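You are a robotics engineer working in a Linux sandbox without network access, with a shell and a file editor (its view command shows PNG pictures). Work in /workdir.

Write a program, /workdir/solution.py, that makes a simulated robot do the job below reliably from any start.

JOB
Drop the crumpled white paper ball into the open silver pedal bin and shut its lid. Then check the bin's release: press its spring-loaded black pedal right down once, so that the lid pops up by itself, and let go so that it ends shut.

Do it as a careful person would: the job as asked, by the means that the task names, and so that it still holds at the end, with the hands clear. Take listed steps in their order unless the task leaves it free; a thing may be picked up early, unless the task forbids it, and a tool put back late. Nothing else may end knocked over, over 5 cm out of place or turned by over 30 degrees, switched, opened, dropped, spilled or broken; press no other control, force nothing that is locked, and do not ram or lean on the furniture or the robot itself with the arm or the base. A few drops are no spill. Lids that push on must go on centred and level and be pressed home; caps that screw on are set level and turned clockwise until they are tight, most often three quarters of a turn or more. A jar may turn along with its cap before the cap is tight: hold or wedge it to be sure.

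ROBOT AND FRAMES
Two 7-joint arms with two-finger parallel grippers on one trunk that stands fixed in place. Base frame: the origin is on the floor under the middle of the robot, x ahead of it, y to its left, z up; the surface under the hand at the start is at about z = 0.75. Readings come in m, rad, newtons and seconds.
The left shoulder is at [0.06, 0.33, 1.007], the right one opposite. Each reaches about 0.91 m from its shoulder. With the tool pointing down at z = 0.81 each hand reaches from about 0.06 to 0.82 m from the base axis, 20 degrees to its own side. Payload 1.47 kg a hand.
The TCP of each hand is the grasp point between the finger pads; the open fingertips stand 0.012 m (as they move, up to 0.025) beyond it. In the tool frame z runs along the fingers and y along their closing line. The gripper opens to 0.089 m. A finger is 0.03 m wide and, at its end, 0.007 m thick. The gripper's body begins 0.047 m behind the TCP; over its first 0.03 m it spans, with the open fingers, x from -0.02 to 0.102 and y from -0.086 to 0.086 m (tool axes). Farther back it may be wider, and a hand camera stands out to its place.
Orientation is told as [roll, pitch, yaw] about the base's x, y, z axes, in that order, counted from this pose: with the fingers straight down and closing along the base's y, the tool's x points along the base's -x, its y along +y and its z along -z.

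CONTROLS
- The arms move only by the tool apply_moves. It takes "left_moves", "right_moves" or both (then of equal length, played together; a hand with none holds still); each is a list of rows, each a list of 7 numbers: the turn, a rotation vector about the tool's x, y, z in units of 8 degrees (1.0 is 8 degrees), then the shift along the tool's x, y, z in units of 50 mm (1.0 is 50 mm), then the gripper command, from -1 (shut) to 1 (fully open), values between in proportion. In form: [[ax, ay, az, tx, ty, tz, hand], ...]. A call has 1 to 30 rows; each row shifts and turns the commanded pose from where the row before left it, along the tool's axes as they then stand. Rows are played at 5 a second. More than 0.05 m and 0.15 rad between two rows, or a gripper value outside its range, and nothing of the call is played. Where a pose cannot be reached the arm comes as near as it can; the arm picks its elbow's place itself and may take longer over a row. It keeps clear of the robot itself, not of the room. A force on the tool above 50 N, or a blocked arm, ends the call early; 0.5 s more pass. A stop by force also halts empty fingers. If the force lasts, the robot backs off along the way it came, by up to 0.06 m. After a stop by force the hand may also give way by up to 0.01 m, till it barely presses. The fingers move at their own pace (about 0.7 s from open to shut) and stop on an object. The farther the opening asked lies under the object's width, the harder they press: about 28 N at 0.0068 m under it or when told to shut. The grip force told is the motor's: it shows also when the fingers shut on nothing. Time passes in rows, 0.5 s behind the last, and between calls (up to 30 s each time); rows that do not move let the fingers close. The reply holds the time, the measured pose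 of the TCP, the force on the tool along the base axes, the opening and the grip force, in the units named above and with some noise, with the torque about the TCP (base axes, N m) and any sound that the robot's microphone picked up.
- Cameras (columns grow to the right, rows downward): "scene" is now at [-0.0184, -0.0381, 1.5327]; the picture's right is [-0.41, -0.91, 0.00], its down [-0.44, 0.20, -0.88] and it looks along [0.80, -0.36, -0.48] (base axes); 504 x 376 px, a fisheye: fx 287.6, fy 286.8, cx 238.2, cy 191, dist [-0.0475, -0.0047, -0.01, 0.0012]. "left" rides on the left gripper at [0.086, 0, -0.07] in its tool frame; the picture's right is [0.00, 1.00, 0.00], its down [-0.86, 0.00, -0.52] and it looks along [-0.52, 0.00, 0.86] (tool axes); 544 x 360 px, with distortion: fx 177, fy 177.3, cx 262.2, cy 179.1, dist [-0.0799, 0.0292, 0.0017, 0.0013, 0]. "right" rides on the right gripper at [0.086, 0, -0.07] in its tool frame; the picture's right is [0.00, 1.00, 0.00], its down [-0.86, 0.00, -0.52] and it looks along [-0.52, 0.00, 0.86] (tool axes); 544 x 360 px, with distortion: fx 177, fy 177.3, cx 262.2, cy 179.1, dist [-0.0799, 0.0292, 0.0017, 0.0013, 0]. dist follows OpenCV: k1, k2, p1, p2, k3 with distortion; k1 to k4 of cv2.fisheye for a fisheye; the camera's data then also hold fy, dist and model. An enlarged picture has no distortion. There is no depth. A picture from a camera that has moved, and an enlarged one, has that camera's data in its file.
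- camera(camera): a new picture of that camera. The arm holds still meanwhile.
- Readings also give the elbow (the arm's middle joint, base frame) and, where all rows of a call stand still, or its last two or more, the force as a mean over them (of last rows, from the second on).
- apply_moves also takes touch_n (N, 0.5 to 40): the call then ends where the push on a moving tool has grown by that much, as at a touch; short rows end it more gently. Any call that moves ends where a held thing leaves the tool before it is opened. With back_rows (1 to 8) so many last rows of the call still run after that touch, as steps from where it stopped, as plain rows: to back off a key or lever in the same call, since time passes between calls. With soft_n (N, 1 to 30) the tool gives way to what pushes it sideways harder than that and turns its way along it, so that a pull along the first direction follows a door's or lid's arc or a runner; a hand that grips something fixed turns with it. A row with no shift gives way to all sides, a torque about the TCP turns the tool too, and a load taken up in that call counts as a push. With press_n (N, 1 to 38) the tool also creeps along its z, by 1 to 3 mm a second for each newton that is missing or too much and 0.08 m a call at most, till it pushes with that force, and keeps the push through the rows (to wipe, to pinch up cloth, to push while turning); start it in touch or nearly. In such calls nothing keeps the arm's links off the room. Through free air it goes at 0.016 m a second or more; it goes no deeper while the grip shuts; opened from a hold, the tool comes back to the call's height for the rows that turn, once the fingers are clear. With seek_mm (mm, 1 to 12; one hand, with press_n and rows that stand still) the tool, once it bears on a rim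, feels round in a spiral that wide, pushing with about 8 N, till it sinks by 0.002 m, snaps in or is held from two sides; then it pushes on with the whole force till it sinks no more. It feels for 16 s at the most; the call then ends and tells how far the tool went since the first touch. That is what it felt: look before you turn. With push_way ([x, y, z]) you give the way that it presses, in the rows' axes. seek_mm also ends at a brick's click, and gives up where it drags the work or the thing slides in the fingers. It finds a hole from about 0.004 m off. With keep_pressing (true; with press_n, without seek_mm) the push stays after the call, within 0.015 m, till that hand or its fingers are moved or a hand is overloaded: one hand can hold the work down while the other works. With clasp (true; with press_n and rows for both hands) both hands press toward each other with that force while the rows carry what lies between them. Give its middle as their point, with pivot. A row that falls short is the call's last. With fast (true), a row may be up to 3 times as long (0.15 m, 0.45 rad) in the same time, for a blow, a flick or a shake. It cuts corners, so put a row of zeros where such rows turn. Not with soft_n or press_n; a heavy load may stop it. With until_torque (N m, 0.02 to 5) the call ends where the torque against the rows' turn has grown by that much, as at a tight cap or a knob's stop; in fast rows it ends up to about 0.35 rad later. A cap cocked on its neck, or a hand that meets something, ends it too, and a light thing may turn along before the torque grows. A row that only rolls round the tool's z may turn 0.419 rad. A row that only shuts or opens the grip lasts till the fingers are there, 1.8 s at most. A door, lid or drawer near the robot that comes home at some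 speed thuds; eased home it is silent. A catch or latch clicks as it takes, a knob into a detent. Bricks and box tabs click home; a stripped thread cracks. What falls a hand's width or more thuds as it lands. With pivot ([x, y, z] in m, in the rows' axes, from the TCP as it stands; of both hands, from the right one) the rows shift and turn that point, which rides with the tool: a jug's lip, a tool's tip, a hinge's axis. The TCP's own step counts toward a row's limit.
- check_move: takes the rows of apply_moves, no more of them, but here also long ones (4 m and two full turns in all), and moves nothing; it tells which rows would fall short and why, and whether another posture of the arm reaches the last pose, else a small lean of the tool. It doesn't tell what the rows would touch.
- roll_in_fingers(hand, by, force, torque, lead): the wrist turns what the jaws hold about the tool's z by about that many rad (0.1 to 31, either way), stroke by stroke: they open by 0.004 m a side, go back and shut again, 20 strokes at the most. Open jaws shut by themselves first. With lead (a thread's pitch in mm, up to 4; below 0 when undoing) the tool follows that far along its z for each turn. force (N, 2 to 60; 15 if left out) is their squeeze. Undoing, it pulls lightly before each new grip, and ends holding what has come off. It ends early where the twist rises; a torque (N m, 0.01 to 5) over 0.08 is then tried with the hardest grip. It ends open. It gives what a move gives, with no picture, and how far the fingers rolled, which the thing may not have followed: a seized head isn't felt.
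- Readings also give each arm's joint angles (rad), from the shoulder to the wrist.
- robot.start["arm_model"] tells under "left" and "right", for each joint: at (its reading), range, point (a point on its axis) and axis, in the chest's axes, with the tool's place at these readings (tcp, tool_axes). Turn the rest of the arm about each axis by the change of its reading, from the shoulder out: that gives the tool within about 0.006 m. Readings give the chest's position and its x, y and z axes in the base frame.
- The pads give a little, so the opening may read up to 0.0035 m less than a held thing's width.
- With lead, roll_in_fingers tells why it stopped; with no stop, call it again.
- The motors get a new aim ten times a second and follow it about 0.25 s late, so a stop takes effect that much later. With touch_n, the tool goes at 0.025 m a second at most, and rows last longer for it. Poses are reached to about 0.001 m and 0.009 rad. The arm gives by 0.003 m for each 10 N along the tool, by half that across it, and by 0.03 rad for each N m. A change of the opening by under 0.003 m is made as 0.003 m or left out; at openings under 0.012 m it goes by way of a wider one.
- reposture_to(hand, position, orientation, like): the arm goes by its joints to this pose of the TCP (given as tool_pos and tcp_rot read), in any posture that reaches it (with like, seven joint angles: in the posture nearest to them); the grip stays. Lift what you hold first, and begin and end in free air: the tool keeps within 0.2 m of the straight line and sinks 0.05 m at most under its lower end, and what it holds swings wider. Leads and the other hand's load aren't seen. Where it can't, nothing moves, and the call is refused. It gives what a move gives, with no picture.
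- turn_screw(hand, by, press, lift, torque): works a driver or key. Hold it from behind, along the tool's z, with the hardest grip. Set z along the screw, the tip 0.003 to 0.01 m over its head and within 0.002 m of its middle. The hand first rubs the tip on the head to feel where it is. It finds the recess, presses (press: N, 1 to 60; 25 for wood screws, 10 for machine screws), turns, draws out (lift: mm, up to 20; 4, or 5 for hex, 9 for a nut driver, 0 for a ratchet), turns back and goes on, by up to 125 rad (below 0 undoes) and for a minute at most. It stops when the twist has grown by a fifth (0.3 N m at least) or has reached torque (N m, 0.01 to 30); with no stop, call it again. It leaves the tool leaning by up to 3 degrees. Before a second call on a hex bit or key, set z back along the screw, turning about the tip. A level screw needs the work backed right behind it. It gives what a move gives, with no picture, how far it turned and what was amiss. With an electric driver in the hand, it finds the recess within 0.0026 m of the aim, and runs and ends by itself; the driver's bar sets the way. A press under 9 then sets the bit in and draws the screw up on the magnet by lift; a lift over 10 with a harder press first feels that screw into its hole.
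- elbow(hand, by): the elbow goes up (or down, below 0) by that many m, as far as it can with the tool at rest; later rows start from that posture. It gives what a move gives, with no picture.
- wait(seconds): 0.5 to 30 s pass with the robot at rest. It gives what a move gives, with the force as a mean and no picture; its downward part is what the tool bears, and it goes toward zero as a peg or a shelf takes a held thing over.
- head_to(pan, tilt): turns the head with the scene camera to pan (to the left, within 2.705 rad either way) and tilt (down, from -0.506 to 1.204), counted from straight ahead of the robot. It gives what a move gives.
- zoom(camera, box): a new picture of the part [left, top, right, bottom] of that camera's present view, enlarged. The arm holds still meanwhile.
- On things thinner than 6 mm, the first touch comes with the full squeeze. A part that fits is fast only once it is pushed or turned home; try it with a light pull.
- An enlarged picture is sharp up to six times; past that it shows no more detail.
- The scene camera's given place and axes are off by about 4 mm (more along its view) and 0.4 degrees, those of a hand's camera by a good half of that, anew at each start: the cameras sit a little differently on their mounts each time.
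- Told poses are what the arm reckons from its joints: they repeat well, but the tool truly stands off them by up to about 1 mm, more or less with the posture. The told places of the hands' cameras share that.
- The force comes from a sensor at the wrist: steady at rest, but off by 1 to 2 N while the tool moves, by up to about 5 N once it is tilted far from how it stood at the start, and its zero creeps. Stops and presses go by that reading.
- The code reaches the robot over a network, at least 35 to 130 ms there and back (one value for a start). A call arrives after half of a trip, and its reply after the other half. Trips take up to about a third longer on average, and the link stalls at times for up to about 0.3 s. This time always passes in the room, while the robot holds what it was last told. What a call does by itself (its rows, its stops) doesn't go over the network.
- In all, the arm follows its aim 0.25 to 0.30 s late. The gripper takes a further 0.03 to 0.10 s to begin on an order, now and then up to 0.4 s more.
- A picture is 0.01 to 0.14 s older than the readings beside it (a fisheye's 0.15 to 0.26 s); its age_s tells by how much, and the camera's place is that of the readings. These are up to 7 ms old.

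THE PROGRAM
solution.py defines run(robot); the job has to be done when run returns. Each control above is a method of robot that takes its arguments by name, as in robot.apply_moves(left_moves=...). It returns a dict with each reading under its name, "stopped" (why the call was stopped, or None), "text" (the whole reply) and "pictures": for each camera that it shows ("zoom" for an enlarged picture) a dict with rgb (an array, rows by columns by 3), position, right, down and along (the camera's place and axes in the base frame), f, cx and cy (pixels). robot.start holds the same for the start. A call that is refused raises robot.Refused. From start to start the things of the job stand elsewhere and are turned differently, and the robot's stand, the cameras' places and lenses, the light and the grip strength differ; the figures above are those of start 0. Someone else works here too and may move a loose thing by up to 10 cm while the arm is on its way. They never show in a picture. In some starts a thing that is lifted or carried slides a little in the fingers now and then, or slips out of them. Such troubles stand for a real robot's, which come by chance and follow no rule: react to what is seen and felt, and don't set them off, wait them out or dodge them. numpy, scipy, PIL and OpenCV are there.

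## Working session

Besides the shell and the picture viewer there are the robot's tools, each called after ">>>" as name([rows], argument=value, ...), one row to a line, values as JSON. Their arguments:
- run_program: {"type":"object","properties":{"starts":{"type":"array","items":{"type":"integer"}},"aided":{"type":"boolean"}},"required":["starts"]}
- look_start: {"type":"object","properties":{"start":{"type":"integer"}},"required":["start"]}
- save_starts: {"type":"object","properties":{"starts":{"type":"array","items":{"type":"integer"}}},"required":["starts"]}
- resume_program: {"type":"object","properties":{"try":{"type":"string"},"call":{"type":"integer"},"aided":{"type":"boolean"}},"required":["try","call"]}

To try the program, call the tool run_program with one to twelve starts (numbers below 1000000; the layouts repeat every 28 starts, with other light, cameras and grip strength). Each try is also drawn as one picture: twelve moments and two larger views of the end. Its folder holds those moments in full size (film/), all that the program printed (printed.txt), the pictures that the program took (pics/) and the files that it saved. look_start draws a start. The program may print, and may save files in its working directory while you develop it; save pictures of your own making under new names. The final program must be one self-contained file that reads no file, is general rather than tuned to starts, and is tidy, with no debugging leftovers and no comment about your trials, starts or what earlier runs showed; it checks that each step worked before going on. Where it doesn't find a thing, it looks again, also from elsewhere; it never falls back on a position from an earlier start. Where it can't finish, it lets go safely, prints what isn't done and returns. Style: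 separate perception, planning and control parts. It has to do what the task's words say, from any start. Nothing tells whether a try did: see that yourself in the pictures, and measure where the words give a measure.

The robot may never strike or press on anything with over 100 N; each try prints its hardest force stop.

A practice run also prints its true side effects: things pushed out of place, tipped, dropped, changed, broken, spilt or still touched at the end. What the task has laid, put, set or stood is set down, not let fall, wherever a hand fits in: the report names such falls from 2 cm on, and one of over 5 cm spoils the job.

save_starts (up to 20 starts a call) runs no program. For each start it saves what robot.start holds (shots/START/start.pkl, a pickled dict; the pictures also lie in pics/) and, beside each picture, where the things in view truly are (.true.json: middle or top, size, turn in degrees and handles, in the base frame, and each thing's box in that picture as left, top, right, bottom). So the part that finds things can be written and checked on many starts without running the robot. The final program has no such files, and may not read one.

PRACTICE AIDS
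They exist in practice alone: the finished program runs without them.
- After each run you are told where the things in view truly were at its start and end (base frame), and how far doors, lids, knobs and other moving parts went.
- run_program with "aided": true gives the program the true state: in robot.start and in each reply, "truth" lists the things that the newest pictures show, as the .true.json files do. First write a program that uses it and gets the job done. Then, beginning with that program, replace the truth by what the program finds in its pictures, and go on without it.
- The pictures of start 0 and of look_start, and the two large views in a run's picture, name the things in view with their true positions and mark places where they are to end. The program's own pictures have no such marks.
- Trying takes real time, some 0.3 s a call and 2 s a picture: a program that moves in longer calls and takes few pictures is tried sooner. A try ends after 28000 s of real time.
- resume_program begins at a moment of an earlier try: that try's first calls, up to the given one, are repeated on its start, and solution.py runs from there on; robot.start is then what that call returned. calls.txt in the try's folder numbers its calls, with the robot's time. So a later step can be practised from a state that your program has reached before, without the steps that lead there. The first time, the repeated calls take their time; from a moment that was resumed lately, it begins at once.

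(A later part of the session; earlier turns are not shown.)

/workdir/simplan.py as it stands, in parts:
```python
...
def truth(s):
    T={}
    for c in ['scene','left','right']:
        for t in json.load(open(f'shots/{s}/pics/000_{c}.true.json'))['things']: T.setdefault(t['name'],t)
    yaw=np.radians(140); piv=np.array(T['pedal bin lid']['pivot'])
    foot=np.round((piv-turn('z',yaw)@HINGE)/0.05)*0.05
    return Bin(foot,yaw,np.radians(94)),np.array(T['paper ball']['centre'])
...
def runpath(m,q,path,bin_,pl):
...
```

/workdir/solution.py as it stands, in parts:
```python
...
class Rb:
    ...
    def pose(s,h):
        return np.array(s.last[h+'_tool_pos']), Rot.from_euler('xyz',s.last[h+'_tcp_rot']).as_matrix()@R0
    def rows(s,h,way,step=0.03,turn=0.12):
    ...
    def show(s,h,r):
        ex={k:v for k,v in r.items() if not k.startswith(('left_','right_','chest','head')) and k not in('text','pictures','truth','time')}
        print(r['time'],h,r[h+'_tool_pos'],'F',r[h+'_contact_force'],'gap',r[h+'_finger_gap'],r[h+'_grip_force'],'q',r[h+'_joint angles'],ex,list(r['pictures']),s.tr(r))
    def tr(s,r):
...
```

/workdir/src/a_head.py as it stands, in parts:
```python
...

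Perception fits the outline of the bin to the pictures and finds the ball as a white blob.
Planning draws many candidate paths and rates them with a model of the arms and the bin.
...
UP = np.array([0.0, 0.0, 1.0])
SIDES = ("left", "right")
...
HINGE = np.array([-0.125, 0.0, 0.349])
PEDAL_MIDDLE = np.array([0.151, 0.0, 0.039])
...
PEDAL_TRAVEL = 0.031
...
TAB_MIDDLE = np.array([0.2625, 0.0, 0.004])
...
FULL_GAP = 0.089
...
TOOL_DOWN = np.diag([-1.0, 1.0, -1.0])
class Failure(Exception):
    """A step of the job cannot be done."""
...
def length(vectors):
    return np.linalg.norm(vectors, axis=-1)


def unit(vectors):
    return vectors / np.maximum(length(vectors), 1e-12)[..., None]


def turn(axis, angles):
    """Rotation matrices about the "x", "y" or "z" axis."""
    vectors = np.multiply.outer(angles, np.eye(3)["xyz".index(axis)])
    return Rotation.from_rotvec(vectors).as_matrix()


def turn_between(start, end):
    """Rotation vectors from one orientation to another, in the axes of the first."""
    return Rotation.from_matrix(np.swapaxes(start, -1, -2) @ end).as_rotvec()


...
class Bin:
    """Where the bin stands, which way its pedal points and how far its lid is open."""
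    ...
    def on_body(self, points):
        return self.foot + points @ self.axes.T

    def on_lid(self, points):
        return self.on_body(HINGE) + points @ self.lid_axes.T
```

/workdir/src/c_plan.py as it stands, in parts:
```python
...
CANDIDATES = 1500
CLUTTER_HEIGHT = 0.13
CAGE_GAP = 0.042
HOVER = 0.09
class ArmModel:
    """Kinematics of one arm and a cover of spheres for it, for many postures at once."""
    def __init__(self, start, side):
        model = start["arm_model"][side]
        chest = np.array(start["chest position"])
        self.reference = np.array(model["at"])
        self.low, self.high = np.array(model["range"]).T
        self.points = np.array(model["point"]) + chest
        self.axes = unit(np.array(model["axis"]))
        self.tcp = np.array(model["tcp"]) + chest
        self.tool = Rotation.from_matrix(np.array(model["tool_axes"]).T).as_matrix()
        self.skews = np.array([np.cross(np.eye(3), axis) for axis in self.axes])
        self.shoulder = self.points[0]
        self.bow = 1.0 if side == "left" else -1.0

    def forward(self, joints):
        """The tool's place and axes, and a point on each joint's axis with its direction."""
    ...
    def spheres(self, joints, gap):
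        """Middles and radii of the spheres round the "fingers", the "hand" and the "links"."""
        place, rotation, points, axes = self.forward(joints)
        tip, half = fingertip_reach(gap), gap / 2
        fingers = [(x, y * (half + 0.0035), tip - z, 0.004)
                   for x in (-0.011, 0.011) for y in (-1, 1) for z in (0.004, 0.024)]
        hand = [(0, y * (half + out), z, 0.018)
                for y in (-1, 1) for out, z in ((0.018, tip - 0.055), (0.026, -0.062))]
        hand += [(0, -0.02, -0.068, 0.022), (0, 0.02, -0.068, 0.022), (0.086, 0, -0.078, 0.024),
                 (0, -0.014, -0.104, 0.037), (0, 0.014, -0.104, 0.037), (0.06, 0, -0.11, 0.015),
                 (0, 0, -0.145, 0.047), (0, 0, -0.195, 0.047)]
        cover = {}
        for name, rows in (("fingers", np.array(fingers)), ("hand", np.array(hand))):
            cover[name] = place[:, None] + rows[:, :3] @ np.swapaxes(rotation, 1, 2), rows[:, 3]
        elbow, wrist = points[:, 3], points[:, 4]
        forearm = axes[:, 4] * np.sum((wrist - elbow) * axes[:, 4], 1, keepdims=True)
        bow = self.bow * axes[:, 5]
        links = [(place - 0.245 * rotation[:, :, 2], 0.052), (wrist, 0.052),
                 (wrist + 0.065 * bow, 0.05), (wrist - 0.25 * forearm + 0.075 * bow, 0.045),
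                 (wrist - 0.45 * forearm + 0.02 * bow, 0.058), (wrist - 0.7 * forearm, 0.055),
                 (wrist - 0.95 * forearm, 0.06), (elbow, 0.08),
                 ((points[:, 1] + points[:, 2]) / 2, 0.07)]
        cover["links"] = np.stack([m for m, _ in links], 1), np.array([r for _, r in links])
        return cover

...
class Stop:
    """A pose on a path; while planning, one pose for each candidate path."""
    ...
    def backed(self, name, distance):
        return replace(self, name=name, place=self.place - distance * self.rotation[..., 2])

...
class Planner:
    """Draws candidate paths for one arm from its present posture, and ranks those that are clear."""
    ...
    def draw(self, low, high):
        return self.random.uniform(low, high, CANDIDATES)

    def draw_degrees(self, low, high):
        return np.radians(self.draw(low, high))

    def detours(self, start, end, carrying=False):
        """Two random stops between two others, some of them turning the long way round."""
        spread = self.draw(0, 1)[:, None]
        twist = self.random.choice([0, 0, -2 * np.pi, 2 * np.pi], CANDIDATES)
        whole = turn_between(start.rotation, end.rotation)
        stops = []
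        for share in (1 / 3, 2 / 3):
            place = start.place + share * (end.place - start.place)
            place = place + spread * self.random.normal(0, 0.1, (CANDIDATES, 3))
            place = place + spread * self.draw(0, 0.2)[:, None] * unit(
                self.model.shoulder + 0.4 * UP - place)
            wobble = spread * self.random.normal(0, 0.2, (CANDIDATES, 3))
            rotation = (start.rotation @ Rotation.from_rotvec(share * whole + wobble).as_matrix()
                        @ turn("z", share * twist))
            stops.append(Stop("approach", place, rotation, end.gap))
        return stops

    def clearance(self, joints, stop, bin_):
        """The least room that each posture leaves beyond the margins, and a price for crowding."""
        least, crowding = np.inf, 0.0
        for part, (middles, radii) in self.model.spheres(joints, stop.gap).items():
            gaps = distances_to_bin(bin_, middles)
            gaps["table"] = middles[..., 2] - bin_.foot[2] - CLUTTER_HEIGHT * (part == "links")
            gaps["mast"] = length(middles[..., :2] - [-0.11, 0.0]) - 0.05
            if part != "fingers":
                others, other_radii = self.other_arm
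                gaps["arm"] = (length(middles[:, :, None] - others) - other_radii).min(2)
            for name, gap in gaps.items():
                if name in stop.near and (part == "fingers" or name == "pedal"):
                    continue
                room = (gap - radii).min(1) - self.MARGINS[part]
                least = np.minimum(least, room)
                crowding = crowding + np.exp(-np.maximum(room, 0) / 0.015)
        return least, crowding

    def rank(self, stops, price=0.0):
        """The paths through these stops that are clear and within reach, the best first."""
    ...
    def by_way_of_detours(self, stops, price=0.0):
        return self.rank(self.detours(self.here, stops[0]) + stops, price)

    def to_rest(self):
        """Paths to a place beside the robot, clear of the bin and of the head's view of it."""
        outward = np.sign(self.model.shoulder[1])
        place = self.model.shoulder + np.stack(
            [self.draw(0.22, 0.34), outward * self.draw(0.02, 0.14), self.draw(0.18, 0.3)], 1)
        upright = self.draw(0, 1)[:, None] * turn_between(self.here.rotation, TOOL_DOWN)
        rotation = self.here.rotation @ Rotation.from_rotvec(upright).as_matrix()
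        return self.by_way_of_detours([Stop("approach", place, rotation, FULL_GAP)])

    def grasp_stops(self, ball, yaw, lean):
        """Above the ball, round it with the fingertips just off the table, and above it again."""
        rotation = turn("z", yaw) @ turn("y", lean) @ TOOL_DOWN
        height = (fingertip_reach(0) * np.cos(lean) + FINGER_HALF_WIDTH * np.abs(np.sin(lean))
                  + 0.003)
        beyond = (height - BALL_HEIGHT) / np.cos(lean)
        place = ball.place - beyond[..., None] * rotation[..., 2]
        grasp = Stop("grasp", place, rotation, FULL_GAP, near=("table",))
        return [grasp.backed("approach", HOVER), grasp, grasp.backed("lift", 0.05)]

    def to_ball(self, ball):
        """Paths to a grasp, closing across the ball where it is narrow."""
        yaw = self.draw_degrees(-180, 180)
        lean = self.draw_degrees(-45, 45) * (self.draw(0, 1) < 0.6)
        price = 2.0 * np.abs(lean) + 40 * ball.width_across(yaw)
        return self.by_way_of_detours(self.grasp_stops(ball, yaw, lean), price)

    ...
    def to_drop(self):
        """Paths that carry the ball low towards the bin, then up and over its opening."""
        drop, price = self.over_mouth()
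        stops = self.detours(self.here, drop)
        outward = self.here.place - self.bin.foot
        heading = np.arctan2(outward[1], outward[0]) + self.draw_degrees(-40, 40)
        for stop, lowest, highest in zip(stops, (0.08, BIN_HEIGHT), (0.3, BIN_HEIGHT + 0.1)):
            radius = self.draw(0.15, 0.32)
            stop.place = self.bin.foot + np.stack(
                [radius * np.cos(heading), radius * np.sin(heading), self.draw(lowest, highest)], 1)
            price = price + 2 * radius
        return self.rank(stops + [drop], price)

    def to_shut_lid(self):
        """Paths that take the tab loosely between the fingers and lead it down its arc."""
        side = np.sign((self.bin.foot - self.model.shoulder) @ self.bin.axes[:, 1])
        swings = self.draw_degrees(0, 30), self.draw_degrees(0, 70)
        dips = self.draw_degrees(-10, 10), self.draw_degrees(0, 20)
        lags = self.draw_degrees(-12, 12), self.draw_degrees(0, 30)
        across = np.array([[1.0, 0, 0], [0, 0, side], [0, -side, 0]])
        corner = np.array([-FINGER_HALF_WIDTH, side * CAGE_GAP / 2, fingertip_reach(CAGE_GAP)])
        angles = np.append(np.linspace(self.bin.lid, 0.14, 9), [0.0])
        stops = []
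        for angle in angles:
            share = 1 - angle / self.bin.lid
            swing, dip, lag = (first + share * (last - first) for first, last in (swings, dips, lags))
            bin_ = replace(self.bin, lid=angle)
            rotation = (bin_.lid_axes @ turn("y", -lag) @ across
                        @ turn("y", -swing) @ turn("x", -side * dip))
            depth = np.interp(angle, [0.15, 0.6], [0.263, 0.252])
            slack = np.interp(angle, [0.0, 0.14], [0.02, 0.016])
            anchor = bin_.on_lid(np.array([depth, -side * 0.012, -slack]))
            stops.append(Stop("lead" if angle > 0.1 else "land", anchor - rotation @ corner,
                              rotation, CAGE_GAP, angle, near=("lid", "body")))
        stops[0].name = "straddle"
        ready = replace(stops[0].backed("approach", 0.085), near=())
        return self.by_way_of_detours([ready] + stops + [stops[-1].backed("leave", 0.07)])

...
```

```bash
cd /workdir; python3 - <<'E'
p='src/c_plan.py'; s=open(p).read()
a=s.index("    def to_rest(self):"); b=s.index("    def grasp_stops")
s=s[:a]+'''    def to_rest(self):
        """Paths back to the arm's first posture, clear of the bin and of the head's view of it."""
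        stops = []
        for share in (0.15, 0.4, 0.7, 1.0):
            posture = self.joints + share * (self.model.reference - self.joints)
            place, rotation, _, _ = self.model.forward(posture[None])
            place = place + (1 - share) * self.stray(place)
            stops.append(Stop("approach", place, rotation, FULL_GAP))
        return self.rank(stops)

'''+s[b:]
a=s.index("    def detours(self"); b=s.index("    def clearance")
s=s[:a]+'''    def stray(self, place):
        """Random offsets from a place, on the whole upwards and towards the robot."""
        inward = self.draw(0, 0.2)[:, None] * unit(self.model.shoulder + 0.4 * UP - place)
        return self.draw(0, 1)[:, None] * (inward + self.random.normal(0, 0.1, (CANDIDATES, 3)))

    def detours(self, end):
        """Two random stops on the way to another, some of them turning the long way round."""
        twist = self.random.choice([0, 0, -2 * np.pi, 2 * np.pi], CANDIDATES)
        whole = turn_between(self.here.rotation, end.rotation)
        stops = []
        for share in (1 / 3, 2 / 3):
            place = self.here.place + share * (end.place - self.here.place)
            wobble = self.draw(0, 1)[:, None] * self.random.normal(0, 0.2, (CANDIDATES, 3))
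            rotation = (self.here.rotation @ Rotation.from_rotvec(share * whole + wobble).as_matrix()
                        @ turn("z", share * twist))
            stops.append(Stop("approach", place + self.stray(place), rotation, end.gap))
        return stops

'''+s[b:]
s=s.replace("self.detours(self.here, stops[0])","self.detours(stops[0])").replace("self.detours(self.here, drop)","self.detours(drop)")
s=s.replace("CAGE_GAP = 0.042","CAGE_GAP = 0.048")
s=s.replace("swings = self.draw_degrees(0, 30), self.draw_degrees(0, 70)","swings = self.draw_degrees(0, 35), self.draw_degrees(0, 80)")
s=s.replace("dips = self.draw_degrees(-10, 10), self.draw_degrees(0, 20)","dips = self.draw_degrees(-10, 10), self.draw_degrees(0, 28)")
s=s.replace("slack = np.interp(angle, [0.0, 0.14], [0.02, 0.016])","slack = np.interp(angle, [0.0, 0.14], [0.022, 0.018])")
open(p,'w').write(s)
E
python3 simplan.py 0 1 6 17 18 21 | grep -v -e ball -e drop -e pedal
```

```text
start 0 [0.6  0.1  0.75] [ 0.32 -0.22  0.77]
    lid    n= 82 t=2.5 room 0.010 strain 0.71 [ 1.48 -0.17 -0.44  2.24 -2.21  0.61  1.15] z [ 0.83  0.54 -0.14] x [-0.45  0.8   0.41]
    home   n=1325 t=3.1 room 0.108 strain 0.64 [ 1.58 -0.92 -0.57  1.69 -0.57  2.21 -2.29] z [-0. -0. -1.] x [-1.  0.  0.]
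start 1 [ 0.55 -0.05  0.75] [ 0.31 -0.12  0.77]
    lid    n=245 t=2.8 room 0.014 strain 0.92 [ 0.98  0.04  0.4   1.9  -1.19  1.57  0.41] z [ 0.88 -0.3  -0.36] x [0.33 0.94 0.02]
    home   n=1415 t=2.7 room 0.095 strain 0.52 [ 1.23 -0.77 -0.54  1.72 -0.42  2.07 -2.53] z [ 0.  0. -1.] x [-1. -0. -0.]
start 6 [0.65 0.15 0.75] [ 0.69 -0.16  0.77]
    lid    n= 13 t=1.9 room 0.010 strain 0.15 [ 1.77  0.39 -0.69  2.04  0.85 -0.67 -1.52] z [ 0.83  0.54 -0.14] x [-0.45  0.8   0.41]
    home   n=319 t=1.4 room 0.046 strain 0.54 [ 1.25 -0.77 -0.55  1.72 -0.43  2.08 -2.52] z [-0. -0. -1.] x [-1. -0.  0.]
start 17 [0.6  0.2  0.75] [ 0.54 -0.06  0.77]
    lid    n= 22 t=2.0 room 0.006 strain 0.47 [ 2.    0.51 -1.04  2.17  0.25 -0.73 -1.19] z [ 0.69  0.71 -0.08] x [-0.71  0.7   0.11]
    home   n= 26 t=0.9 room 0.018 strain 0.72 [ 1.52 -0.9  -0.57  1.69 -0.54  2.19 -2.33] z [ 0. -0. -1.] x [-1.  0. -0.]
start 18 [ 0.5  -0.1   0.75] [ 0.49 -0.48  0.77]
    lid    n=225 t=3.2 room 0.015 strain 0.83 [ 0.83 -0.03  0.61  1.93 -1.05  1.73  0.47] z [ 0.82 -0.41 -0.4 ] x [0.46 0.89 0.02]
    home   n=1375 t=2.7 room 0.071 strain 0.49 [ 1.17 -0.74 -0.53  1.72 -0.4   2.06 -2.57] z [ 0. -0. -1.] x [-1.  0. -0.]
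start 21 [0.55 0.15 0.75] [ 0.62 -0.17  0.77]
    lid    n=  8 t=2.3 room 0.009 strain 0.42 [ 1.66 -0.16 -0.56  2.25 -2.54  0.58  1.09] z [ 0.69  0.71 -0.08] x [-0.71  0.7   0.11]
    home   n=838 t=2.1 room 0.063 strain 0.59 [ 1.69 -0.98 -0.56  1.68 -0.61  2.27 -2.2 ] z [-0. -0. -1.] x [-1.  0.  0.]
```

```bash
cd /workdir; ls . src; cat > dbg1.py <<'E'
from simplan import *
import simplan
for s in [0,6,17,21]:
    st=pickle.load(open(f'shots/{s}/start.pkl','rb')); bin_,ball=truth(s)
    M={h:ArmModel(st,h) for h in SIDES}
    for away in (0,1):
      for q in (M['right'].reference, np.array([1.17,0.55,-0.59,1.16,0.51,0.81,-0.99])):
        c=M['left'].spheres(M['left'].reference[None],FULL_GAP)
        other=np.concatenate([c[k][0][0] for k in('hand','links')])+[0,away,0],np.concatenate([c[k][1] for k in('hand','links')])
        pl=Planner(M['right'],q,other,bin_,np.random.default_rng(0)); ps=pl.to_shut_lid()
        print(s,away,len(ps))
        if ps:
            qq=q
            for i,stp in enumerate(ps[0]):
                qq,_=runpath(M['right'],qq,[stp],bin_,pl)
                if i in(3,7,12): print('     ',stp.name,qq,stp.rotation[:,2])
E
python3 dbg1.py
```

```text
.:
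camlib.py
kin.py
lib0.py
meas.py
mont.py
ov.py
pics
pr.sh
runs
shots
simplan.py
solution.py
src
start0
t1.py
t2.py
tab.py
v

src:
a_head.py
c_plan.py
0 0 179
      straddle [ 0.6   0.43 -0.36  0.81  0.54  0.95 -0.6 ] [ 0.67  0.55 -0.51]
      lead [ 1.24  0.08 -0.45  1.49 -0.62  0.6  -0.07] [ 0.83  0.34 -0.44]
      land [ 1.5   0.26 -0.38  1.82 -1.61  0.95  0.63] [ 0.98  0.12 -0.17]
0 0 85
      straddle [ 0.86  0.34 -0.71  1.11  1.11  0.8  -0.95] [ 0.63  0.71 -0.32]
      lead [ 1.66  0.02 -0.92  1.63 -0.59  0.37 -0.13] [ 0.81  0.46 -0.36]
      land [ 1.89  0.38 -0.82  1.86 -1.69  0.92  0.68] [ 0.99  0.14 -0.02]
0 1 228
      straddle [ 0.64  0.44 -0.44  0.81  0.61  0.96 -0.61] [ 0.66  0.56 -0.5 ]
      lead [ 1.39  0.16 -0.61  1.36 -0.53  0.76 -0.14] [ 0.83  0.26 -0.5 ]
      land [ 1.72  0.49 -0.64  1.59 -1.27  1.1   0.45] [ 0.98 -0.12 -0.17]
0 1 103
      straddle [ 0.86  0.34 -0.71  1.11  1.11  0.8  -0.95] [ 0.63  0.71 -0.32]
      lead [ 1.66  0.02 -0.92  1.63 -0.59  0.37 -0.13] [ 0.81  0.46 -0.36]
      land [ 1.89  0.38 -0.82  1.86 -1.69  0.92  0.68] [ 0.99  0.14 -0.02]
6 0 37
      straddle [ 0.8   0.57 -0.64  0.88  1.11  0.59 -0.94] [ 0.74  0.64 -0.22]
      lead [ 1.48  0.34 -0.8   1.52  0.71 -0.03 -1.25] [ 0.79  0.6  -0.15]
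      land [ 1.73  0.72 -0.87  1.86  0.59 -0.63 -1.43] [ 0.83  0.55 -0.05]
6 0 30
      straddle [ 0.85  0.59 -0.76  0.87  1.2   0.62 -0.96] [ 0.74  0.64 -0.22]
      lead [ 1.54  0.37 -0.87  1.49  0.86 -0.01 -1.37] [ 0.79  0.6  -0.15]
      land [ 1.64  0.67 -0.74  1.83  0.64 -0.66 -1.56] [ 0.83  0.55 -0.05]
6 1 48
      straddle [ 0.8   0.57 -0.64  0.88  1.11  0.59 -0.94] [ 0.74  0.64 -0.22]
      lead [ 1.48  0.34 -0.8   1.52  0.71 -0.03 -1.25] [ 0.79  0.6  -0.15]
      land [ 1.73  0.72 -0.87  1.86  0.59 -0.63 -1.43] [ 0.83  0.55 -0.05]
6 1 37
      straddle [ 0.85  0.59 -0.76  0.87  1.2   0.62 -0.96] [ 0.74  0.64 -0.22]
      lead [ 1.54  0.37 -0.87  1.49  0.86 -0.01 -1.37] [ 0.79  0.6  -0.15]
      land [ 1.64  0.67 -0.74  1.83  0.64 -0.66 -1.56] [ 0.83  0.55 -0.05]
17 0 58
      straddle [ 0.87  0.49 -0.54  0.94  0.88  0.59 -0.74] [ 0.68  0.67 -0.28]
      lead [ 1.53  0.31 -0.8   1.52  0.37  0.05 -0.73] [ 0.73  0.65 -0.21]
      land [ 1.87  0.7  -1.04  1.87  0.26 -0.45 -0.78] [ 0.75  0.64 -0.16]
17 0 29
      straddle [ 1.05  0.49 -0.8   1.06  1.26  0.54 -0.82] [ 0.69  0.7  -0.19]
      lead [ 1.56  0.34 -0.79  1.47  1.02  0.04 -1.24] [ 0.69  0.7  -0.16]
      land [ 1.37  0.49 -0.28  1.79  0.69 -0.55 -1.54] [ 0.72  0.67 -0.18]
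17 1 86
      straddle [ 0.81  0.39 -0.32  1.14  0.88  0.3  -0.77] [ 0.73  0.66 -0.16]
      lead [ 0.93  0.27  0.02  1.58  0.66 -0.3  -1.27] [ 0.72  0.7  -0.04]
      land [ 1.03  0.52  0.04  1.88  0.27 -0.81 -1.61] [ 0.64  0.77 -0.03]
17 1 33
      straddle [ 1.05  0.49 -0.8   1.06  1.26  0.54 -0.82] [ 0.69  0.7  -0.19]
      lead [ 1.56  0.34 -0.79  1.47  1.02  0.04 -1.24] [ 0.69  0.7  -0.16]
      land [ 1.37  0.49 -0.28  1.79  0.69 -0.55 -1.54] [ 0.72  0.67 -0.18]
21 0 28
      straddle [ 0.77  0.1  -0.2   1.5   0.89  0.21 -0.89] [ 0.73  0.66 -0.16]
      lead [ 0.53  0.02  0.44  1.9   0.58 -0.37 -1.19] [ 0.72  0.7  -0.04]
      land [ 0.74  0.37  0.44  2.15  0.34 -0.96 -1.76] [ 0.64  0.77 -0.03]
21 0 12
      straddle [ 1.07  0.47 -1.09  0.96  1.2   1.09 -0.84] [ 0.52  0.72 -0.45]
      lead [ 2.37  0.26 -1.64  1.72  0.75  0.2  -1.03] [ 0.67  0.68 -0.29]
      land [ 1.87  0.41 -0.9   2.18  0.25 -0.73 -0.9 ] [ 0.68  0.72 -0.1 ]
21 1 368
      straddle [ 0.66  0.28 -0.19  1.03  0.3   0.82 -0.43] [ 0.66  0.56 -0.5 ]
      lead [ 1.18  0.18 -0.22  1.28 -0.71  0.9   0.03] [ 0.83  0.26 -0.5 ]
      land [ 1.52  0.56 -0.24  1.41 -1.34  1.33  0.42] [ 0.98 -0.12 -0.17]
21 1 67
      straddle [ 1.09  0.35 -0.83  1.03  0.63  0.87 -0.59] [ 0.67  0.56 -0.49]
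      lead [ 1.82  0.15 -1.01  1.46 -0.33  0.6  -0.28] [ 0.75  0.44 -0.48]
      land [ 2.08  0.47 -1.09  1.72 -0.92  0.59  0.07] [ 0.89  0.22 -0.39]
```

```bash
cd /workdir; python3 - <<'E'
p='src/c_plan.py'; s=open(p).read()
s=s.replace('''        self.bow = 1.0 if side == "left" else -1.0
''','''        self.outward = 1.0 if side == "left" else -1.0
        self.rest = self.reference.copy()
        self.rest[0] += 0.6 * self.outward * self.axes[0, 2]
''').replace("bow = self.bow * axes[:, 5]","bow = self.outward * axes[:, 5]")
s=s.replace("share * (self.model.reference - self.joints)","share * (self.model.rest - self.joints)")
s=s.replace("Paths back to the arm's first posture, clear of the bin and of the head's view of it.","Paths to the resting posture, beside the robot and out of the head's view of the bin.")
open(p,'w').write(s)
E
cat > src/d_ctl.py <<'E'
# ----------------------------------------------------------------------------- control

class Blocked(Failure):
    """A move did not reach its end."""


class Hand:
    """One arm with its gripper: turns stops into rows and keeps the readings up to date."""

    def __init__(self, robot, readings, side):
        self.robot, self.readings, self.side = robot, readings, side
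        self.model = ArmModel(robot.start, side)
        self.asked_gap = FULL_GAP
        self.sounds = ""

    def reading(self, name):
        return np.array(self.readings[f"{self.side}_{name}"], float)

    @property
    def place(self):
        return self.reading("tool_pos")

    @property
    def rotation(self):
        return Rotation.from_euler("xyz", self.reading("tcp_rot")).as_matrix() @ TOOL_DOWN

    @property
    def joints(self):
        return self.reading("joint angles")

    @property
    def holds_something(self):
        return self.asked_gap == 0 and self.reading("finger_gap") > 0.004

    def spheres(self):
        cover = self.model.spheres(self.joints[None], FULL_GAP)
        parts = cover["hand"], cover["links"]
        return np.concatenate([m[0] for m, _ in parts]), np.concatenate([r for _, r in parts])

    def row(self, swing, shift):
        return [*map(float, swing / np.radians(8)), *map(float, shift / 0.05),
                2 * self.asked_gap / FULL_GAP - 1]

    def rows(self, stops, step, swing_step):
        place, rotation, rows = self.place, self.rotation, []
        for stop in stops:
            shift, swing = stop.place - place, turn_between(rotation, stop.rotation)
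            count = int(max(length(shift) / step, length(swing) / swing_step)) + 1
            for done in range(count):
                axes = rotation @ Rotation.from_rotvec(swing * done / count).as_matrix()
                rows.append(self.row(swing / count, shift @ axes / count))
            place, rotation = stop.place, stop.rotation
        return rows

    def play(self, rows, **options):
        """Plays the rows and tells why they were stopped, if they were."""
        for first in range(0, len(rows), 30):
            reply = self.robot.apply_moves(**{f"{self.side}_moves": rows[first:first + 30]}, **options)
            self.readings.update(reply)
            self.sounds += str(reply.get("heard", ""))
            if reply["stopped"]:
                return reply["stopped"]
        return None

    def can_follow(self, stops):
        try:
            reply = self.robot.check_move(**{f"{self.side}_moves": self.rows(stops, 1.0, 1.5)})
        except self.robot.Refused:
            return False
        return not any("fall short" in name for name in reply)

    def follow(self, stops, step=0.035, **options):
        """Goes through the stops and makes sure that the last one is reached."""
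        stopped = self.play(self.rows(stops, step, 0.13), **options)
        missed = length(stops[-1].place - self.place) + 0.15 * length(
            turn_between(self.rotation, stops[-1].rotation))
        if stopped or missed > 0.015:
            raise Blocked(f"the {self.side} arm {stopped or 'fell short of its aim'}")

    def shift(self, vector, step, **options):
        """Shifts the commanded pose in a straight line; tells why it stopped, if it did."""
        count = int(length(vector) / step) + 1
        return self.play([self.row(np.zeros(3), vector @ self.rotation / count)] * count, **options)

    def set_gap(self, gap):
        if gap != self.asked_gap:
            self.asked_gap = gap
            self.play([self.row(np.zeros(3), np.zeros(3))])


def named(path, name):
    return [stop for stop in path if stop.name == name]


class Job:
    """The steps of the job, each of them checked and tried again where it did not work."""

    def __init__(self, robot):
        self.robot = robot
        readings = dict(robot.start)
        self.hands = [Hand(robot, readings, side) for side in SIDES]
        self.head = robot.start["pictures"]["scene"]["position"]
        self.random = np.random.default_rng(0)
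        self.bin = None

    # Looking

    def picture(self, camera):
        return View(self.robot.camera(camera=camera)["pictures"][camera])

    def turn_head(self, pan, tilt):
        self.robot.head_to(pan=float(pan), tilt=float(np.clip(tilt, -0.5, 1.2)))
        self.robot.wait(seconds=0.5)

    def face(self, point):
        sight = point - self.head
        self.turn_head(np.arctan2(sight[1], sight[0]), np.arctan2(-sight[2], length(sight[:2])))

    def close_up(self, wide, middle, radius):
        """An enlarged picture from the head of the sphere round a point."""
        half = wide.focal * radius / length(middle - wide.position)
        centre, size = wide.project(middle), np.array(wide.grey.shape[::-1])
        box = np.concatenate([np.maximum(centre - half, 0), np.minimum(centre + half, size)])
        return View(self.robot.zoom(camera="scene", box=[int(v) for v in box])["pictures"]["zoom"])

    def find_bin(self):
        for pan in (0.0, -0.6, 0.6):
            self.turn_head(pan, 0.6)
            self.bin = locate_bin(self.picture("scene"))
            if self.bin is not None:
                self.face(self.bin.mouth - 0.05 * UP)
                wide = self.picture("scene")
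                views = [self.close_up(wide, self.bin.mouth - 0.02 * UP, 0.32)]
                self.bin = refine_bin(self.bin, views + [self.picture(side) for side in SIDES])
                return
        raise Failure("no open bin is to be seen")

    def read_lid(self):
        """Looks how far the lid is open."""
        wide = self.picture("scene")
        view = self.close_up(wide, self.bin.mouth + 0.09 * UP, 0.23)
        self.bin = replace(self.bin, lid=lid_angle(self.bin, view))
        return self.bin.lid

    def find_ball(self):
        """Looks for the ball on the table."""
        return locate_ball(self.bin, [self.picture(camera) for camera in ("scene",) + SIDES])

    # Moving

    def by_nearness(self, point):
        return sorted(self.hands, key=lambda hand: length(hand.model.shoulder - point))

    def plan(self, hands, paths_for):
        """The first of these hands with a path that is clear and that the robot can follow."""
        for hand in hands:
            other = next(h for h in self.hands if h is not hand)
            planner = Planner(hand.model, hand.joints, other.spheres(), self.bin, self.random)
            for _ in range(3):
                for path in paths_for(planner)[:6]:
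                    if hand.can_follow(path):
                        return hand, path
        raise Blocked("no clear path was found")

    def rest(self, hand):
        if length(hand.place - hand.model.forward(hand.model.rest[None])[0][0]) > 0.03:
            hand.follow(self.plan([hand], Planner.to_rest)[1])
        hand.set_gap(FULL_GAP)

    def clear_hands(self):
        for hand in self.hands:
            self.rest(hand)

    # The steps

    def pick(self, ball):
        """Takes the ball from the table; gives the hand that holds it, or None."""
        hand, path = self.plan(self.by_nearness(ball.place), lambda planner: planner.to_ball(ball))
        for _ in range(4):
            hand.follow(named(path, "approach"))
            seen = locate_ball(self.bin, [self.picture(hand.side)], near=ball.place)
            if seen is None:
                return None
            moved, ball = seen.place - ball.place, seen
            if length(moved) < 0.02:
                break
            hand, path = self.plan([hand], lambda planner: planner.to_ball(ball))
        else:
            return None
        hover, grasp, lift = (replace(stop, place=stop.place + moved) for stop in path[-3:])
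        hand.follow([hover, grasp.backed("approach", 0.045)], 0.02)
        self.picture(hand.side)
        hand.follow([grasp], 0.005, touch_n=6)
        self.picture(hand.side)
        hand.set_gap(0.0)
        hand.follow([lift], 0.012)
        return hand if hand.holds_something else None

    def drop(self, hand):
        """Lets the ball go over the opening, and looks whether it lies in the bin."""
        hand.follow(self.plan([hand], Planner.to_drop)[1], 0.028)
        hand.set_gap(FULL_GAP)
        self.robot.wait(seconds=1.0)
        view = self.picture(hand.side)
        self.bin = refine_bin(self.bin, [view])
        return ball_inside(self.bin, view)

    def bin_the_ball(self):
        self.find_bin()
        ball = self.find_ball()
        self.rest(self.by_nearness(ball.place)[1])
        hand = self.pick(ball)
        if hand is None or not self.drop(hand):
            raise Failure("the ball is not in the bin")

    def shut_lid(self):
        hand, path = self.plan(self.by_nearness(self.bin.on_lid(TAB_MIDDLE)), Planner.to_shut_lid)
        hand.set_gap(CAGE_GAP)
        hand.follow(named(path, "approach"))
        self.picture(hand.side)
        hand.follow(named(path, "straddle"), 0.005, touch_n=8)
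        self.picture(hand.side)
        hand.follow(named(path, "lead"), 0.014)
        hand.follow(named(path, "land"), 0.004, touch_n=8)
        self.picture(hand.side)
        self.bin = replace(self.bin, lid=0.0)
        hand.follow(named(path, "leave"), 0.012)
        self.rest(hand)
        if self.read_lid() > 0.07:
            raise Failure("the lid is not shut")

    def try_pedal(self):
        hand, path = self.plan(self.by_nearness(self.bin.on_body(PEDAL_MIDDLE)), Planner.to_pedal)
        hand.set_gap(0.0)
        hand.follow(named(path, "approach"))
        self.picture(hand.side)
        hand.follow(named(path, "ready"), 0.012)
        top = hand.place[2]
        self.picture(hand.side)
        hand.shift(-(0.02 + PEDAL_TRAVEL - 0.005) * UP, 0.002, touch_n=22)
        hand.shift(-0.02 * UP, 0.0008, touch_n=10)
        self.read_lid()
        hand.shift((top - 0.012 - hand.place[2]) * UP, 0.0013)
        hand.follow(named(path, "ready") + named(path, "approach")[-1:], 0.012)
        self.bin = replace(self.bin, lid=0.0)
        self.rest(hand)
        self.read_lid()


def run(robot):
    job = Job(robot)
    job.bin_the_ball()
    job.shut_lid()
    job.try_pedal()
E
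cat > src/b_stub.py <<'E'
class View:
    def __init__(self,p):
        self.p=p; self.position=np.array(p['position']); self.focal=p['f']; self.grey=p['rgb'][...,0]
    def project(self,P):
        p=self.p; d=P-p['position']; x,y,z=d@p['right'],d@p['down'],d@p['along']; k=p['dist']
        r=np.hypot(x,y)+1e-12; th=np.arctan2(r,z); td=th*(1+k[0]*th**2+k[1]*th**4+k[2]*th**6+k[3]*th**8)
        return np.array([p['cx']+p['f']*td*x/r,p['cy']+p['fy']*td*y/r])
TRUTH={}
@dataclass
class Ball:
    place: np.ndarray
    def width_across(s,y): return 0*y+0.04
def locate_bin(view):
    yaw=np.radians(140); piv=np.array(TRUTH['pedal bin lid']['pivot'])
    return Bin(np.round((piv-turn('z',yaw)@HINGE)/0.05)*0.05,yaw,np.radians(94))
def refine_bin(b,views): return b
def lid_angle(b,view): return np.radians(TRUTH['pedal bin lid']['now'])
def locate_ball(b,views,near=None): return Ball(np.array(TRUTH['paper ball']['centre'][:2]+[0.768]))
def ball_inside(b,view): return length((np.array(TRUTH['paper ball']['centre'])-b.foot)[:2])<0.12
E
cat > src/z_dev.py <<'E'


import pickle as _pk, time as _tm, sys as _sys
np.set_printoptions(precision=4,suppress=True,linewidth=200)
if 'TRUTH' not in globals(): TRUTH={}
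class _Spy:
    def __init__(s,r):
        s.r=r; s.start=r.start; s.Refused=r.Refused; s.log=[]; s.n=0; s.note(r.start); s.rd=dict(r.start)
    def note(s,rep):
        for t in rep.get('truth',[]): TRUTH[t['name']]=t
    def __getattr__(s,name):
        f=getattr(s.r,name)
        def g(**k):
            rep=f(**k); s.n+=1; s.note(rep)
            fr=_sys._getframe(1); st=[]
            while fr and fr.f_code.co_name!='_run': st.append(fr.f_code.co_name); fr=fr.f_back
            st=[x for x in st[::-1] if x not in('run','play','picture')]
            s.rd.update({a:b for a,b in rep.items() if a.startswith(('left_','right_'))})
            s.log.append(dict(n=s.n,name=name,args=k,stack=st,rep=rep,truth=dict(TRUTH),rd={a:b for a,b in s.rd.items() if a.startswith(('left_','right_'))}))
            ex={a:b for a,b in rep.items() if not a.startswith(('left_','right_','chest','head p')) and 'allow a turn' not in a and a not in('text','pictures','truth','time') and b is not None}
            tr={a[-4:]:(b['now'] if 'now' in b else b['centre']) for a,b in TRUTH.items() if a!='pedal bin'}
            if name=='apply_moves':
                h='left' if 'left_moves' in k else 'right'
                print(s.n,rep['time'],'/'.join(st[-3:]),h[0],len(k[h+'_moves']),rep[h+'_tool_pos'],'F',rep[h+'_contact_force'],'gap',rep[h+'_finger_gap'],'q',np.round(rep[h+'_joint angles'],2).tolist(),ex or '',tr or '')
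            elif name=='check_move': print(s.n,'check',rep['text'][:150])
            else: print(s.n,name,k.get('camera',''),'/'.join(st[-3:]),rep.get('heard',''),tr or '')
            return rep
        return g
_real_run=run
def _run(robot):
    spy=_Spy(robot); t=_tm.process_time()
    try: _real_run(spy)
    finally:
        print('cpu',_tm.process_time()-t)
        _pk.dump(dict(start=robot.start,log=spy.log),open('log.pkl','wb'))
run=_run
E
cat > build.sh <<'E'
#!/bin/sh
cd /workdir/src
case $1 in
 stub) cat a_head.py b_stub.py c_plan.py d_ctl.py z_dev.py;;
 dev) cat a_head.py b_see.py c_plan.py d_ctl.py z_dev.py $2;;
 final) cat a_head.py b_see.py c_plan.py d_ctl.py;;
esac > ../solution.py
python3 -m py_compile ../solution.py
E
chmod +x build.sh; ./build.sh stub; df -h /workdir | tail -1
```

```text
/dev/vda        252G  1.5G   80G   2% /
```

>>> run_program(starts=[0], aided=true)

```text
start 0: the program ran to its end; ended at 105 s after 61 calls; force stops 0; side effects: none; picture: runs/007_start0/film.png
truly, at the start (base frame, m): paper ball middle [0.323, -0.224, 0.763], turned 39.0 degrees; pedal bin lid middle [0.713, 0.005, 1.224], turned to 94.0 degrees (shut 0.0, open 94.0); pedal middle [0.485, 0.196, 0.789], turned to -0.0 degrees (shut 0.0, open 6.0)
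truly, at the end (base frame, m): pedal bin lid middle [0.599, 0.101, 1.113], turned to -0.0 degrees (shut 0.0, open 94.0); pedal middle [0.485, 0.196, 0.789], turned to -0.0 degrees (shut 0.0, open 6.0)
truly, parts that move: pedal bin lid turns from 0 (shut) to 94 (open) degrees: 94 at the start, -0 to 94 on the way, -0 at the end; pedal turns from 0 (shut) to 6 (open) degrees: -0 at the start, -0 to 6.3 on the way, -0 at the end
[0.457, 0.2153, 0.8961] F [0.2, 0.0, -0.1] gap 0.0 q [1.65, -1.48, -1.28, 2.61, -1.54, 1.28, -2.5]  {'ball': [0.627, 0.017, 0.787], ' lid': -0.0, 'edal': -0.0}
48 camera left try_pedal  {'ball': [0.627, 0.017, 0.787], ' lid': -0.0, 'edal': -0.0}
49 78.6 try_pedal/follow l 5 [0.4797, 0.2024, 0.8426] F [-0.2, 0.2, 0.0] gap 0.0 q [1.74, -1.48, -1.48, 2.56, -1.72, 1.2, -2.46]  {'ball': [0.627, 0.017, 0.787], ' lid': -0.0, 'edal': -0.0}
50 camera left try_pedal  {'ball': [0.627, 0.017, 0.787], ' lid': -0.0, 'edal': -0.0}
51 84.1 try_pedal/shift l 24 [0.4805, 0.2021, 0.8039] F [-1.4, 2.1, 10.0] gap 0.0 q [1.74, -1.51, -1.6, 2.57, -1.86, 1.15, -2.42] {'heard': 'click'} {'ball': [0.627, 0.017, 0.787], ' lid': 43.9, 'edal': 4.2}
52 88.5 try_pedal/shift l 26 [0.4808, 0.202, 0.7941] F [-1.0, 1.3, 2.3] gap 0.0 q [1.75, -1.51, -1.63, 2.56, -1.88, 1.14, -2.42] {'stopped': "stopped in row 19 (left hand): the force on the tool changed by as much as was asked; the commanded pose now lies on the row's line, as far along as the tool got", 'stopped in row 19 (left hand)': "the force on the tool changed by as much as was asked; the commanded pose now lies on the row's line, as far along as the tool got"} {'ball': [0.627, 0.017, 0.787], ' lid': 66.6, 'edal': 6.3}
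53 camera scene try_pedal/read_lid  {'ball': [0.627, 0.017, 0.787], ' lid': 66.6, 'edal': 6.3}
54 zoom scene try_pedal/read_lid/close_up  {'ball': [0.627, 0.017, 0.787], ' lid': 66.5, 'edal': 6.3}
55 95.1 try_pedal/shift l 29 [0.4805, 0.2025, 0.8282] F [0.0, 0.4, -0.5] gap 0.0 q [1.74, -1.49, -1.52, 2.57, -1.78, 1.18, -2.44] {'heard': 'thud'} {'ball': [0.627, 0.017, 0.787], ' lid': -0.0, 'edal': -0.0}
56 97.0 try_pedal/follow l 7 [0.4574, 0.215, 0.897] F [0.0, 0.5, -0.4] gap 0.0 q [1.64, -1.46, -1.28, 2.62, -1.54, 1.25, -2.5]  {'ball': [0.627, 0.017, 0.787], ' lid': -0.0, 'edal': -0.0}
57 check every row is in reach
58 103.6 try_pedal/rest/follow l 18 [0.2832, 0.4819, 1.2299] F [-0.2, 0.0, -0.1] gap 0.0 q [1.12, -0.97, -0.57, 1.66, -0.62, 2.28, -2.2]  {'ball': [0.627, 0.017, 0.787], ' lid': -0.0, 'edal': -0.0}
59 105.0 try_pedal/rest/set_gap l 1 [0.2832, 0.4814, 1.2302] F [-0.1, 0.3, -0.2] gap 0.0889 q [1.12, -0.97, -0.57, 1.66, -0.62, 2.28, -2.2]  {'ball': [0.627, 0.017, 0.787], ' lid': -0.0, 'edal': -0.0}
60 camera scene try_pedal/read_lid  {'ball': [0.627, 0.017, 0.787], ' lid': -0.0, 'edal': -0.0}
61 zoom scene try_pedal/read_lid/close_up  {'ball': [0.627, 0.017, 0.787], ' lid': -0.0, 'edal': -0.0}
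cpu 18.89040153
```

```bash
cd /workdir; head -47 runs/007_start0/printed.txt | cut -c1-230 | sed "s/, 'edal': -0.0//"
```

```text
1 head_to  bin_the_ball/find_bin/turn_head  {'ball': [0.323, -0.224, 0.763], ' lid': 94.0}
2 wait  bin_the_ball/find_bin/turn_head  {'ball': [0.323, -0.224, 0.763], ' lid': 94.0}
3 camera scene bin_the_ball/find_bin  {'ball': [0.323, -0.224, 0.763], ' lid': 94.0}
4 head_to  find_bin/face/turn_head  {'ball': [0.323, -0.224, 0.763], ' lid': 94.0}
5 wait  find_bin/face/turn_head  {'ball': [0.323, -0.224, 0.763], ' lid': 94.0}
6 camera scene bin_the_ball/find_bin  {'ball': [0.323, -0.224, 0.763], ' lid': 94.0}
7 zoom scene bin_the_ball/find_bin/close_up  {'ball': [0.323, -0.224, 0.763], ' lid': 94.0}
8 camera left bin_the_ball/find_bin  {'ball': [0.323, -0.224, 0.763], ' lid': 94.0}
9 camera right bin_the_ball/find_bin  {'ball': [0.323, -0.224, 0.763], ' lid': 94.0}
10 camera scene bin_the_ball/find_ball  {'ball': [0.323, -0.224, 0.763], ' lid': 94.0}
11 camera left bin_the_ball/find_ball  {'ball': [0.323, -0.224, 0.763], ' lid': 94.0}
12 camera right bin_the_ball/find_ball  {'ball': [0.323, -0.224, 0.763], ' lid': 94.0}
13 check every row is in reach
14 9.6 bin_the_ball/rest/follow l 7 [0.28, 0.4812, 1.2287] F [0.7, -0.1, 0.1] gap 0.0889 q [1.18, -1.03, -0.55, 1.66, -0.65, 2.32, -2.14]  {'ball': [0.323, -0.224, 0.763], ' lid': 94.0}
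15 check every row is in reach
16 15.8 bin_the_ball/pick/follow r 15 [0.3315, -0.2232, 0.8688] F [0.4, 0.0, 0.3] gap 0.0889 q [1.04, -0.51, -0.7, 2.71, -0.35, 0.96, -2.58]  {'ball': [0.323, -0.224, 0.763], ' lid': 94.0}
17 camera right bin_the_ball/pick  {'ball': [0.323, -0.224, 0.763], ' lid': 94.0}
18 17.3 bin_the_ball/pick/follow r 4 [0.3288, -0.2234, 0.8241] F [0.1, 0.1, 0.0] gap 0.0889 q [1.07, -0.38, -0.75, 2.77, -0.35, 0.78, -2.61]  {'ball': [0.323, -0.224, 0.763], ' lid': 94.0}
19 camera right bin_the_ball/pick  {'ball': [0.323, -0.224, 0.763], ' lid': 94.0}
20 19.9 bin_the_ball/pick/follow r 10 [0.3239, -0.2244, 0.7792] F [0.4, 0.5, 0.5] gap 0.0889 q [1.14, -0.21, -0.84, 2.83, -0.26, 0.56, -2.68]  {'ball': [0.323, -0.224, 0.763], ' lid': 94.0}
21 camera right bin_the_ball/pick  {'ball': [0.323, -0.224, 0.763], ' lid': 94.0}
22 21.6 bin_the_ball/pick/set_gap r 1 [0.3243, -0.2242, 0.7831] F [-4.4, -3.0, 15.8] gap 0.0484 q [1.13, -0.23, -0.83, 2.82, -0.27, 0.58, -2.67]  {'ball': [0.323, -0.226, 0.763], ' lid': 94.0}
23 23.0 bin_the_ball/pick/follow r 4 [0.3277, -0.2232, 0.8251] F [0.3, 0.3, 0.3] gap 0.0451 q [1.06, -0.39, -0.74, 2.78, -0.34, 0.77, -2.6]  {'ball': [0.326, -0.225, 0.804], ' lid': 94.0}
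24 check every row is in reach
25 29.5 bin_the_ball/drop/follow r 22 [0.5908, 0.0945, 1.1525] F [0.9, 0.2, -0.1] gap 0.0451 q [0.96, 0.55, -0.46, 0.93, 0.21, 1.34, -1.07]  {'ball': [0.596, 0.098, 1.133], ' lid': 94.0}
26 30.7 bin_the_ball/drop/set_gap r 1 [0.5908, 0.0941, 1.1536] F [0.6, 0.0, 0.4] gap 0.0889 q [0.96, 0.55, -0.46, 0.93, 0.21, 1.34, -1.07] {'heard': 'thud'} {'ball': [0.627, 0.017, 0.787], ' lid': 94.0}
27 wait  bin_the_ball/drop  {'ball': [0.627, 0.017, 0.787], ' lid': 94.0}
28 camera right bin_the_ball/drop  {'ball': [0.627, 0.017, 0.787], ' lid': 94.0}
29 check every row is in reach
30 39.8 shut_lid/set_gap r 1 [0.5908, 0.0941, 1.1536] F [0.7, 0.1, 0.5] gap 0.0475 q [0.96, 0.55, -0.46, 0.93, 0.21, 1.34, -1.07]  {'ball': [0.627, 0.017, 0.787], ' lid': 94.0}
31 43.2 shut_lid/follow r 14 [0.6353, -0.0549, 1.4221] F [0.5, 0.7, 1.0] gap 0.0475 q [0.8, 0.19, -0.54, 1.02, 0.47, 0.98, -0.56]  {'ball': [0.627, 0.017, 0.787], ' lid': 94.0}
32 camera right shut_lid  {'ball': [0.627, 0.017, 0.787], ' lid': 94.0}
33 47.3 shut_lid/follow r 17 [0.6942, -0.0121, 1.3792] F [0.4, 0.4, 1.2] gap 0.0475 q [0.72, 0.44, -0.57, 0.82, 0.64, 0.96, -0.59]  {'ball': [0.627, 0.017, 0.787], ' lid': 94.0}
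34 camera right shut_lid  {'ball': [0.627, 0.017, 0.787], ' lid': 94.0}
35 54.0 shut_lid/follow r 30 [0.4862, 0.1848, 1.1748] F [0.2, 0.8, 0.5] gap 0.048 q [1.71, 0.34, -0.75, 1.5, -0.83, 0.91, 0.04]  {'ball': [0.627, 0.017, 0.787], ' lid': 10.0}
36 55.0 shut_lid/follow r 2 [0.4794, 0.1917, 1.151] F [-0.7, 0.7, 0.2] gap 0.048 q [1.73, 0.39, -0.75, 1.51, -0.86, 0.94, 0.08]  {'ball': [0.627, 0.017, 0.787], ' lid': 4.3}
37 57.8 shut_lid/follow r 11 [0.4803, 0.1924, 1.1088] F [0.3, 0.4, 1.3] gap 0.0475 q [1.76, 0.48, -0.79, 1.54, -0.89, 0.94, 0.14] {'heard': 'thud'} {'ball': [0.627, 0.017, 0.787], ' lid': -0.0}
38 camera right shut_lid  {'ball': [0.627, 0.017, 0.787], ' lid': -0.0}
39 59.7 shut_lid/follow r 6 [0.416, 0.1988, 1.1386] F [0.5, 0.3, 1.7] gap 0.0475 q [1.89, 0.39, -0.76, 1.55, -0.92, 1.11, 0.15]  {'ball': [0.627, 0.017, 0.787], ' lid': -0.0}
40 check every row is in reach
41 67.5 shut_lid/rest/follow r 24 [0.2813, -0.4815, 1.2297] F [1.0, 0.2, 0.5] gap 0.0475 q [1.52, -1.18, -0.44, 1.61, -0.76, 2.53, -1.87]  {'ball': [0.627, 0.017, 0.787], ' lid': -0.0}
42 68.7 shut_lid/rest/set_gap r 1 [0.2816, -0.4818, 1.2295] F [0.4, 0.1, 0.7] gap 0.0889 q [1.52, -1.17, -0.44, 1.61, -0.76, 2.53, -1.87]  {'ball': [0.627, 0.017, 0.787], ' lid': -0.0}
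43 camera scene shut_lid/read_lid  {'ball': [0.627, 0.017, 0.787], ' lid': -0.0}
44 zoom scene shut_lid/read_lid/close_up  {'ball': [0.627, 0.017, 0.787], ' lid': -0.0}
45 check every row is in reach
46 73.0 try_pedal/set_gap l 1 [0.2799, 0.4812, 1.2288] F [0.2, -0.1, 0.0] gap 0.0 q [1.18, -1.03, -0.55, 1.66, -0.65, 2.32, -2.14]  {'ball': [0.627, 0.017, 0.787], ' lid': -0.0}
47 76.9 try_pedal/follow l 16 [0.457, 0.2153, 0.8961] F [0.2, 0.0, -0.1] gap 0.0 q [1.65, -1.48, -1.28, 2.61, -1.54, 1.28, -2.5]  {'ball': [0.627, 0.017, 0.787], ' lid': -0.0}
```

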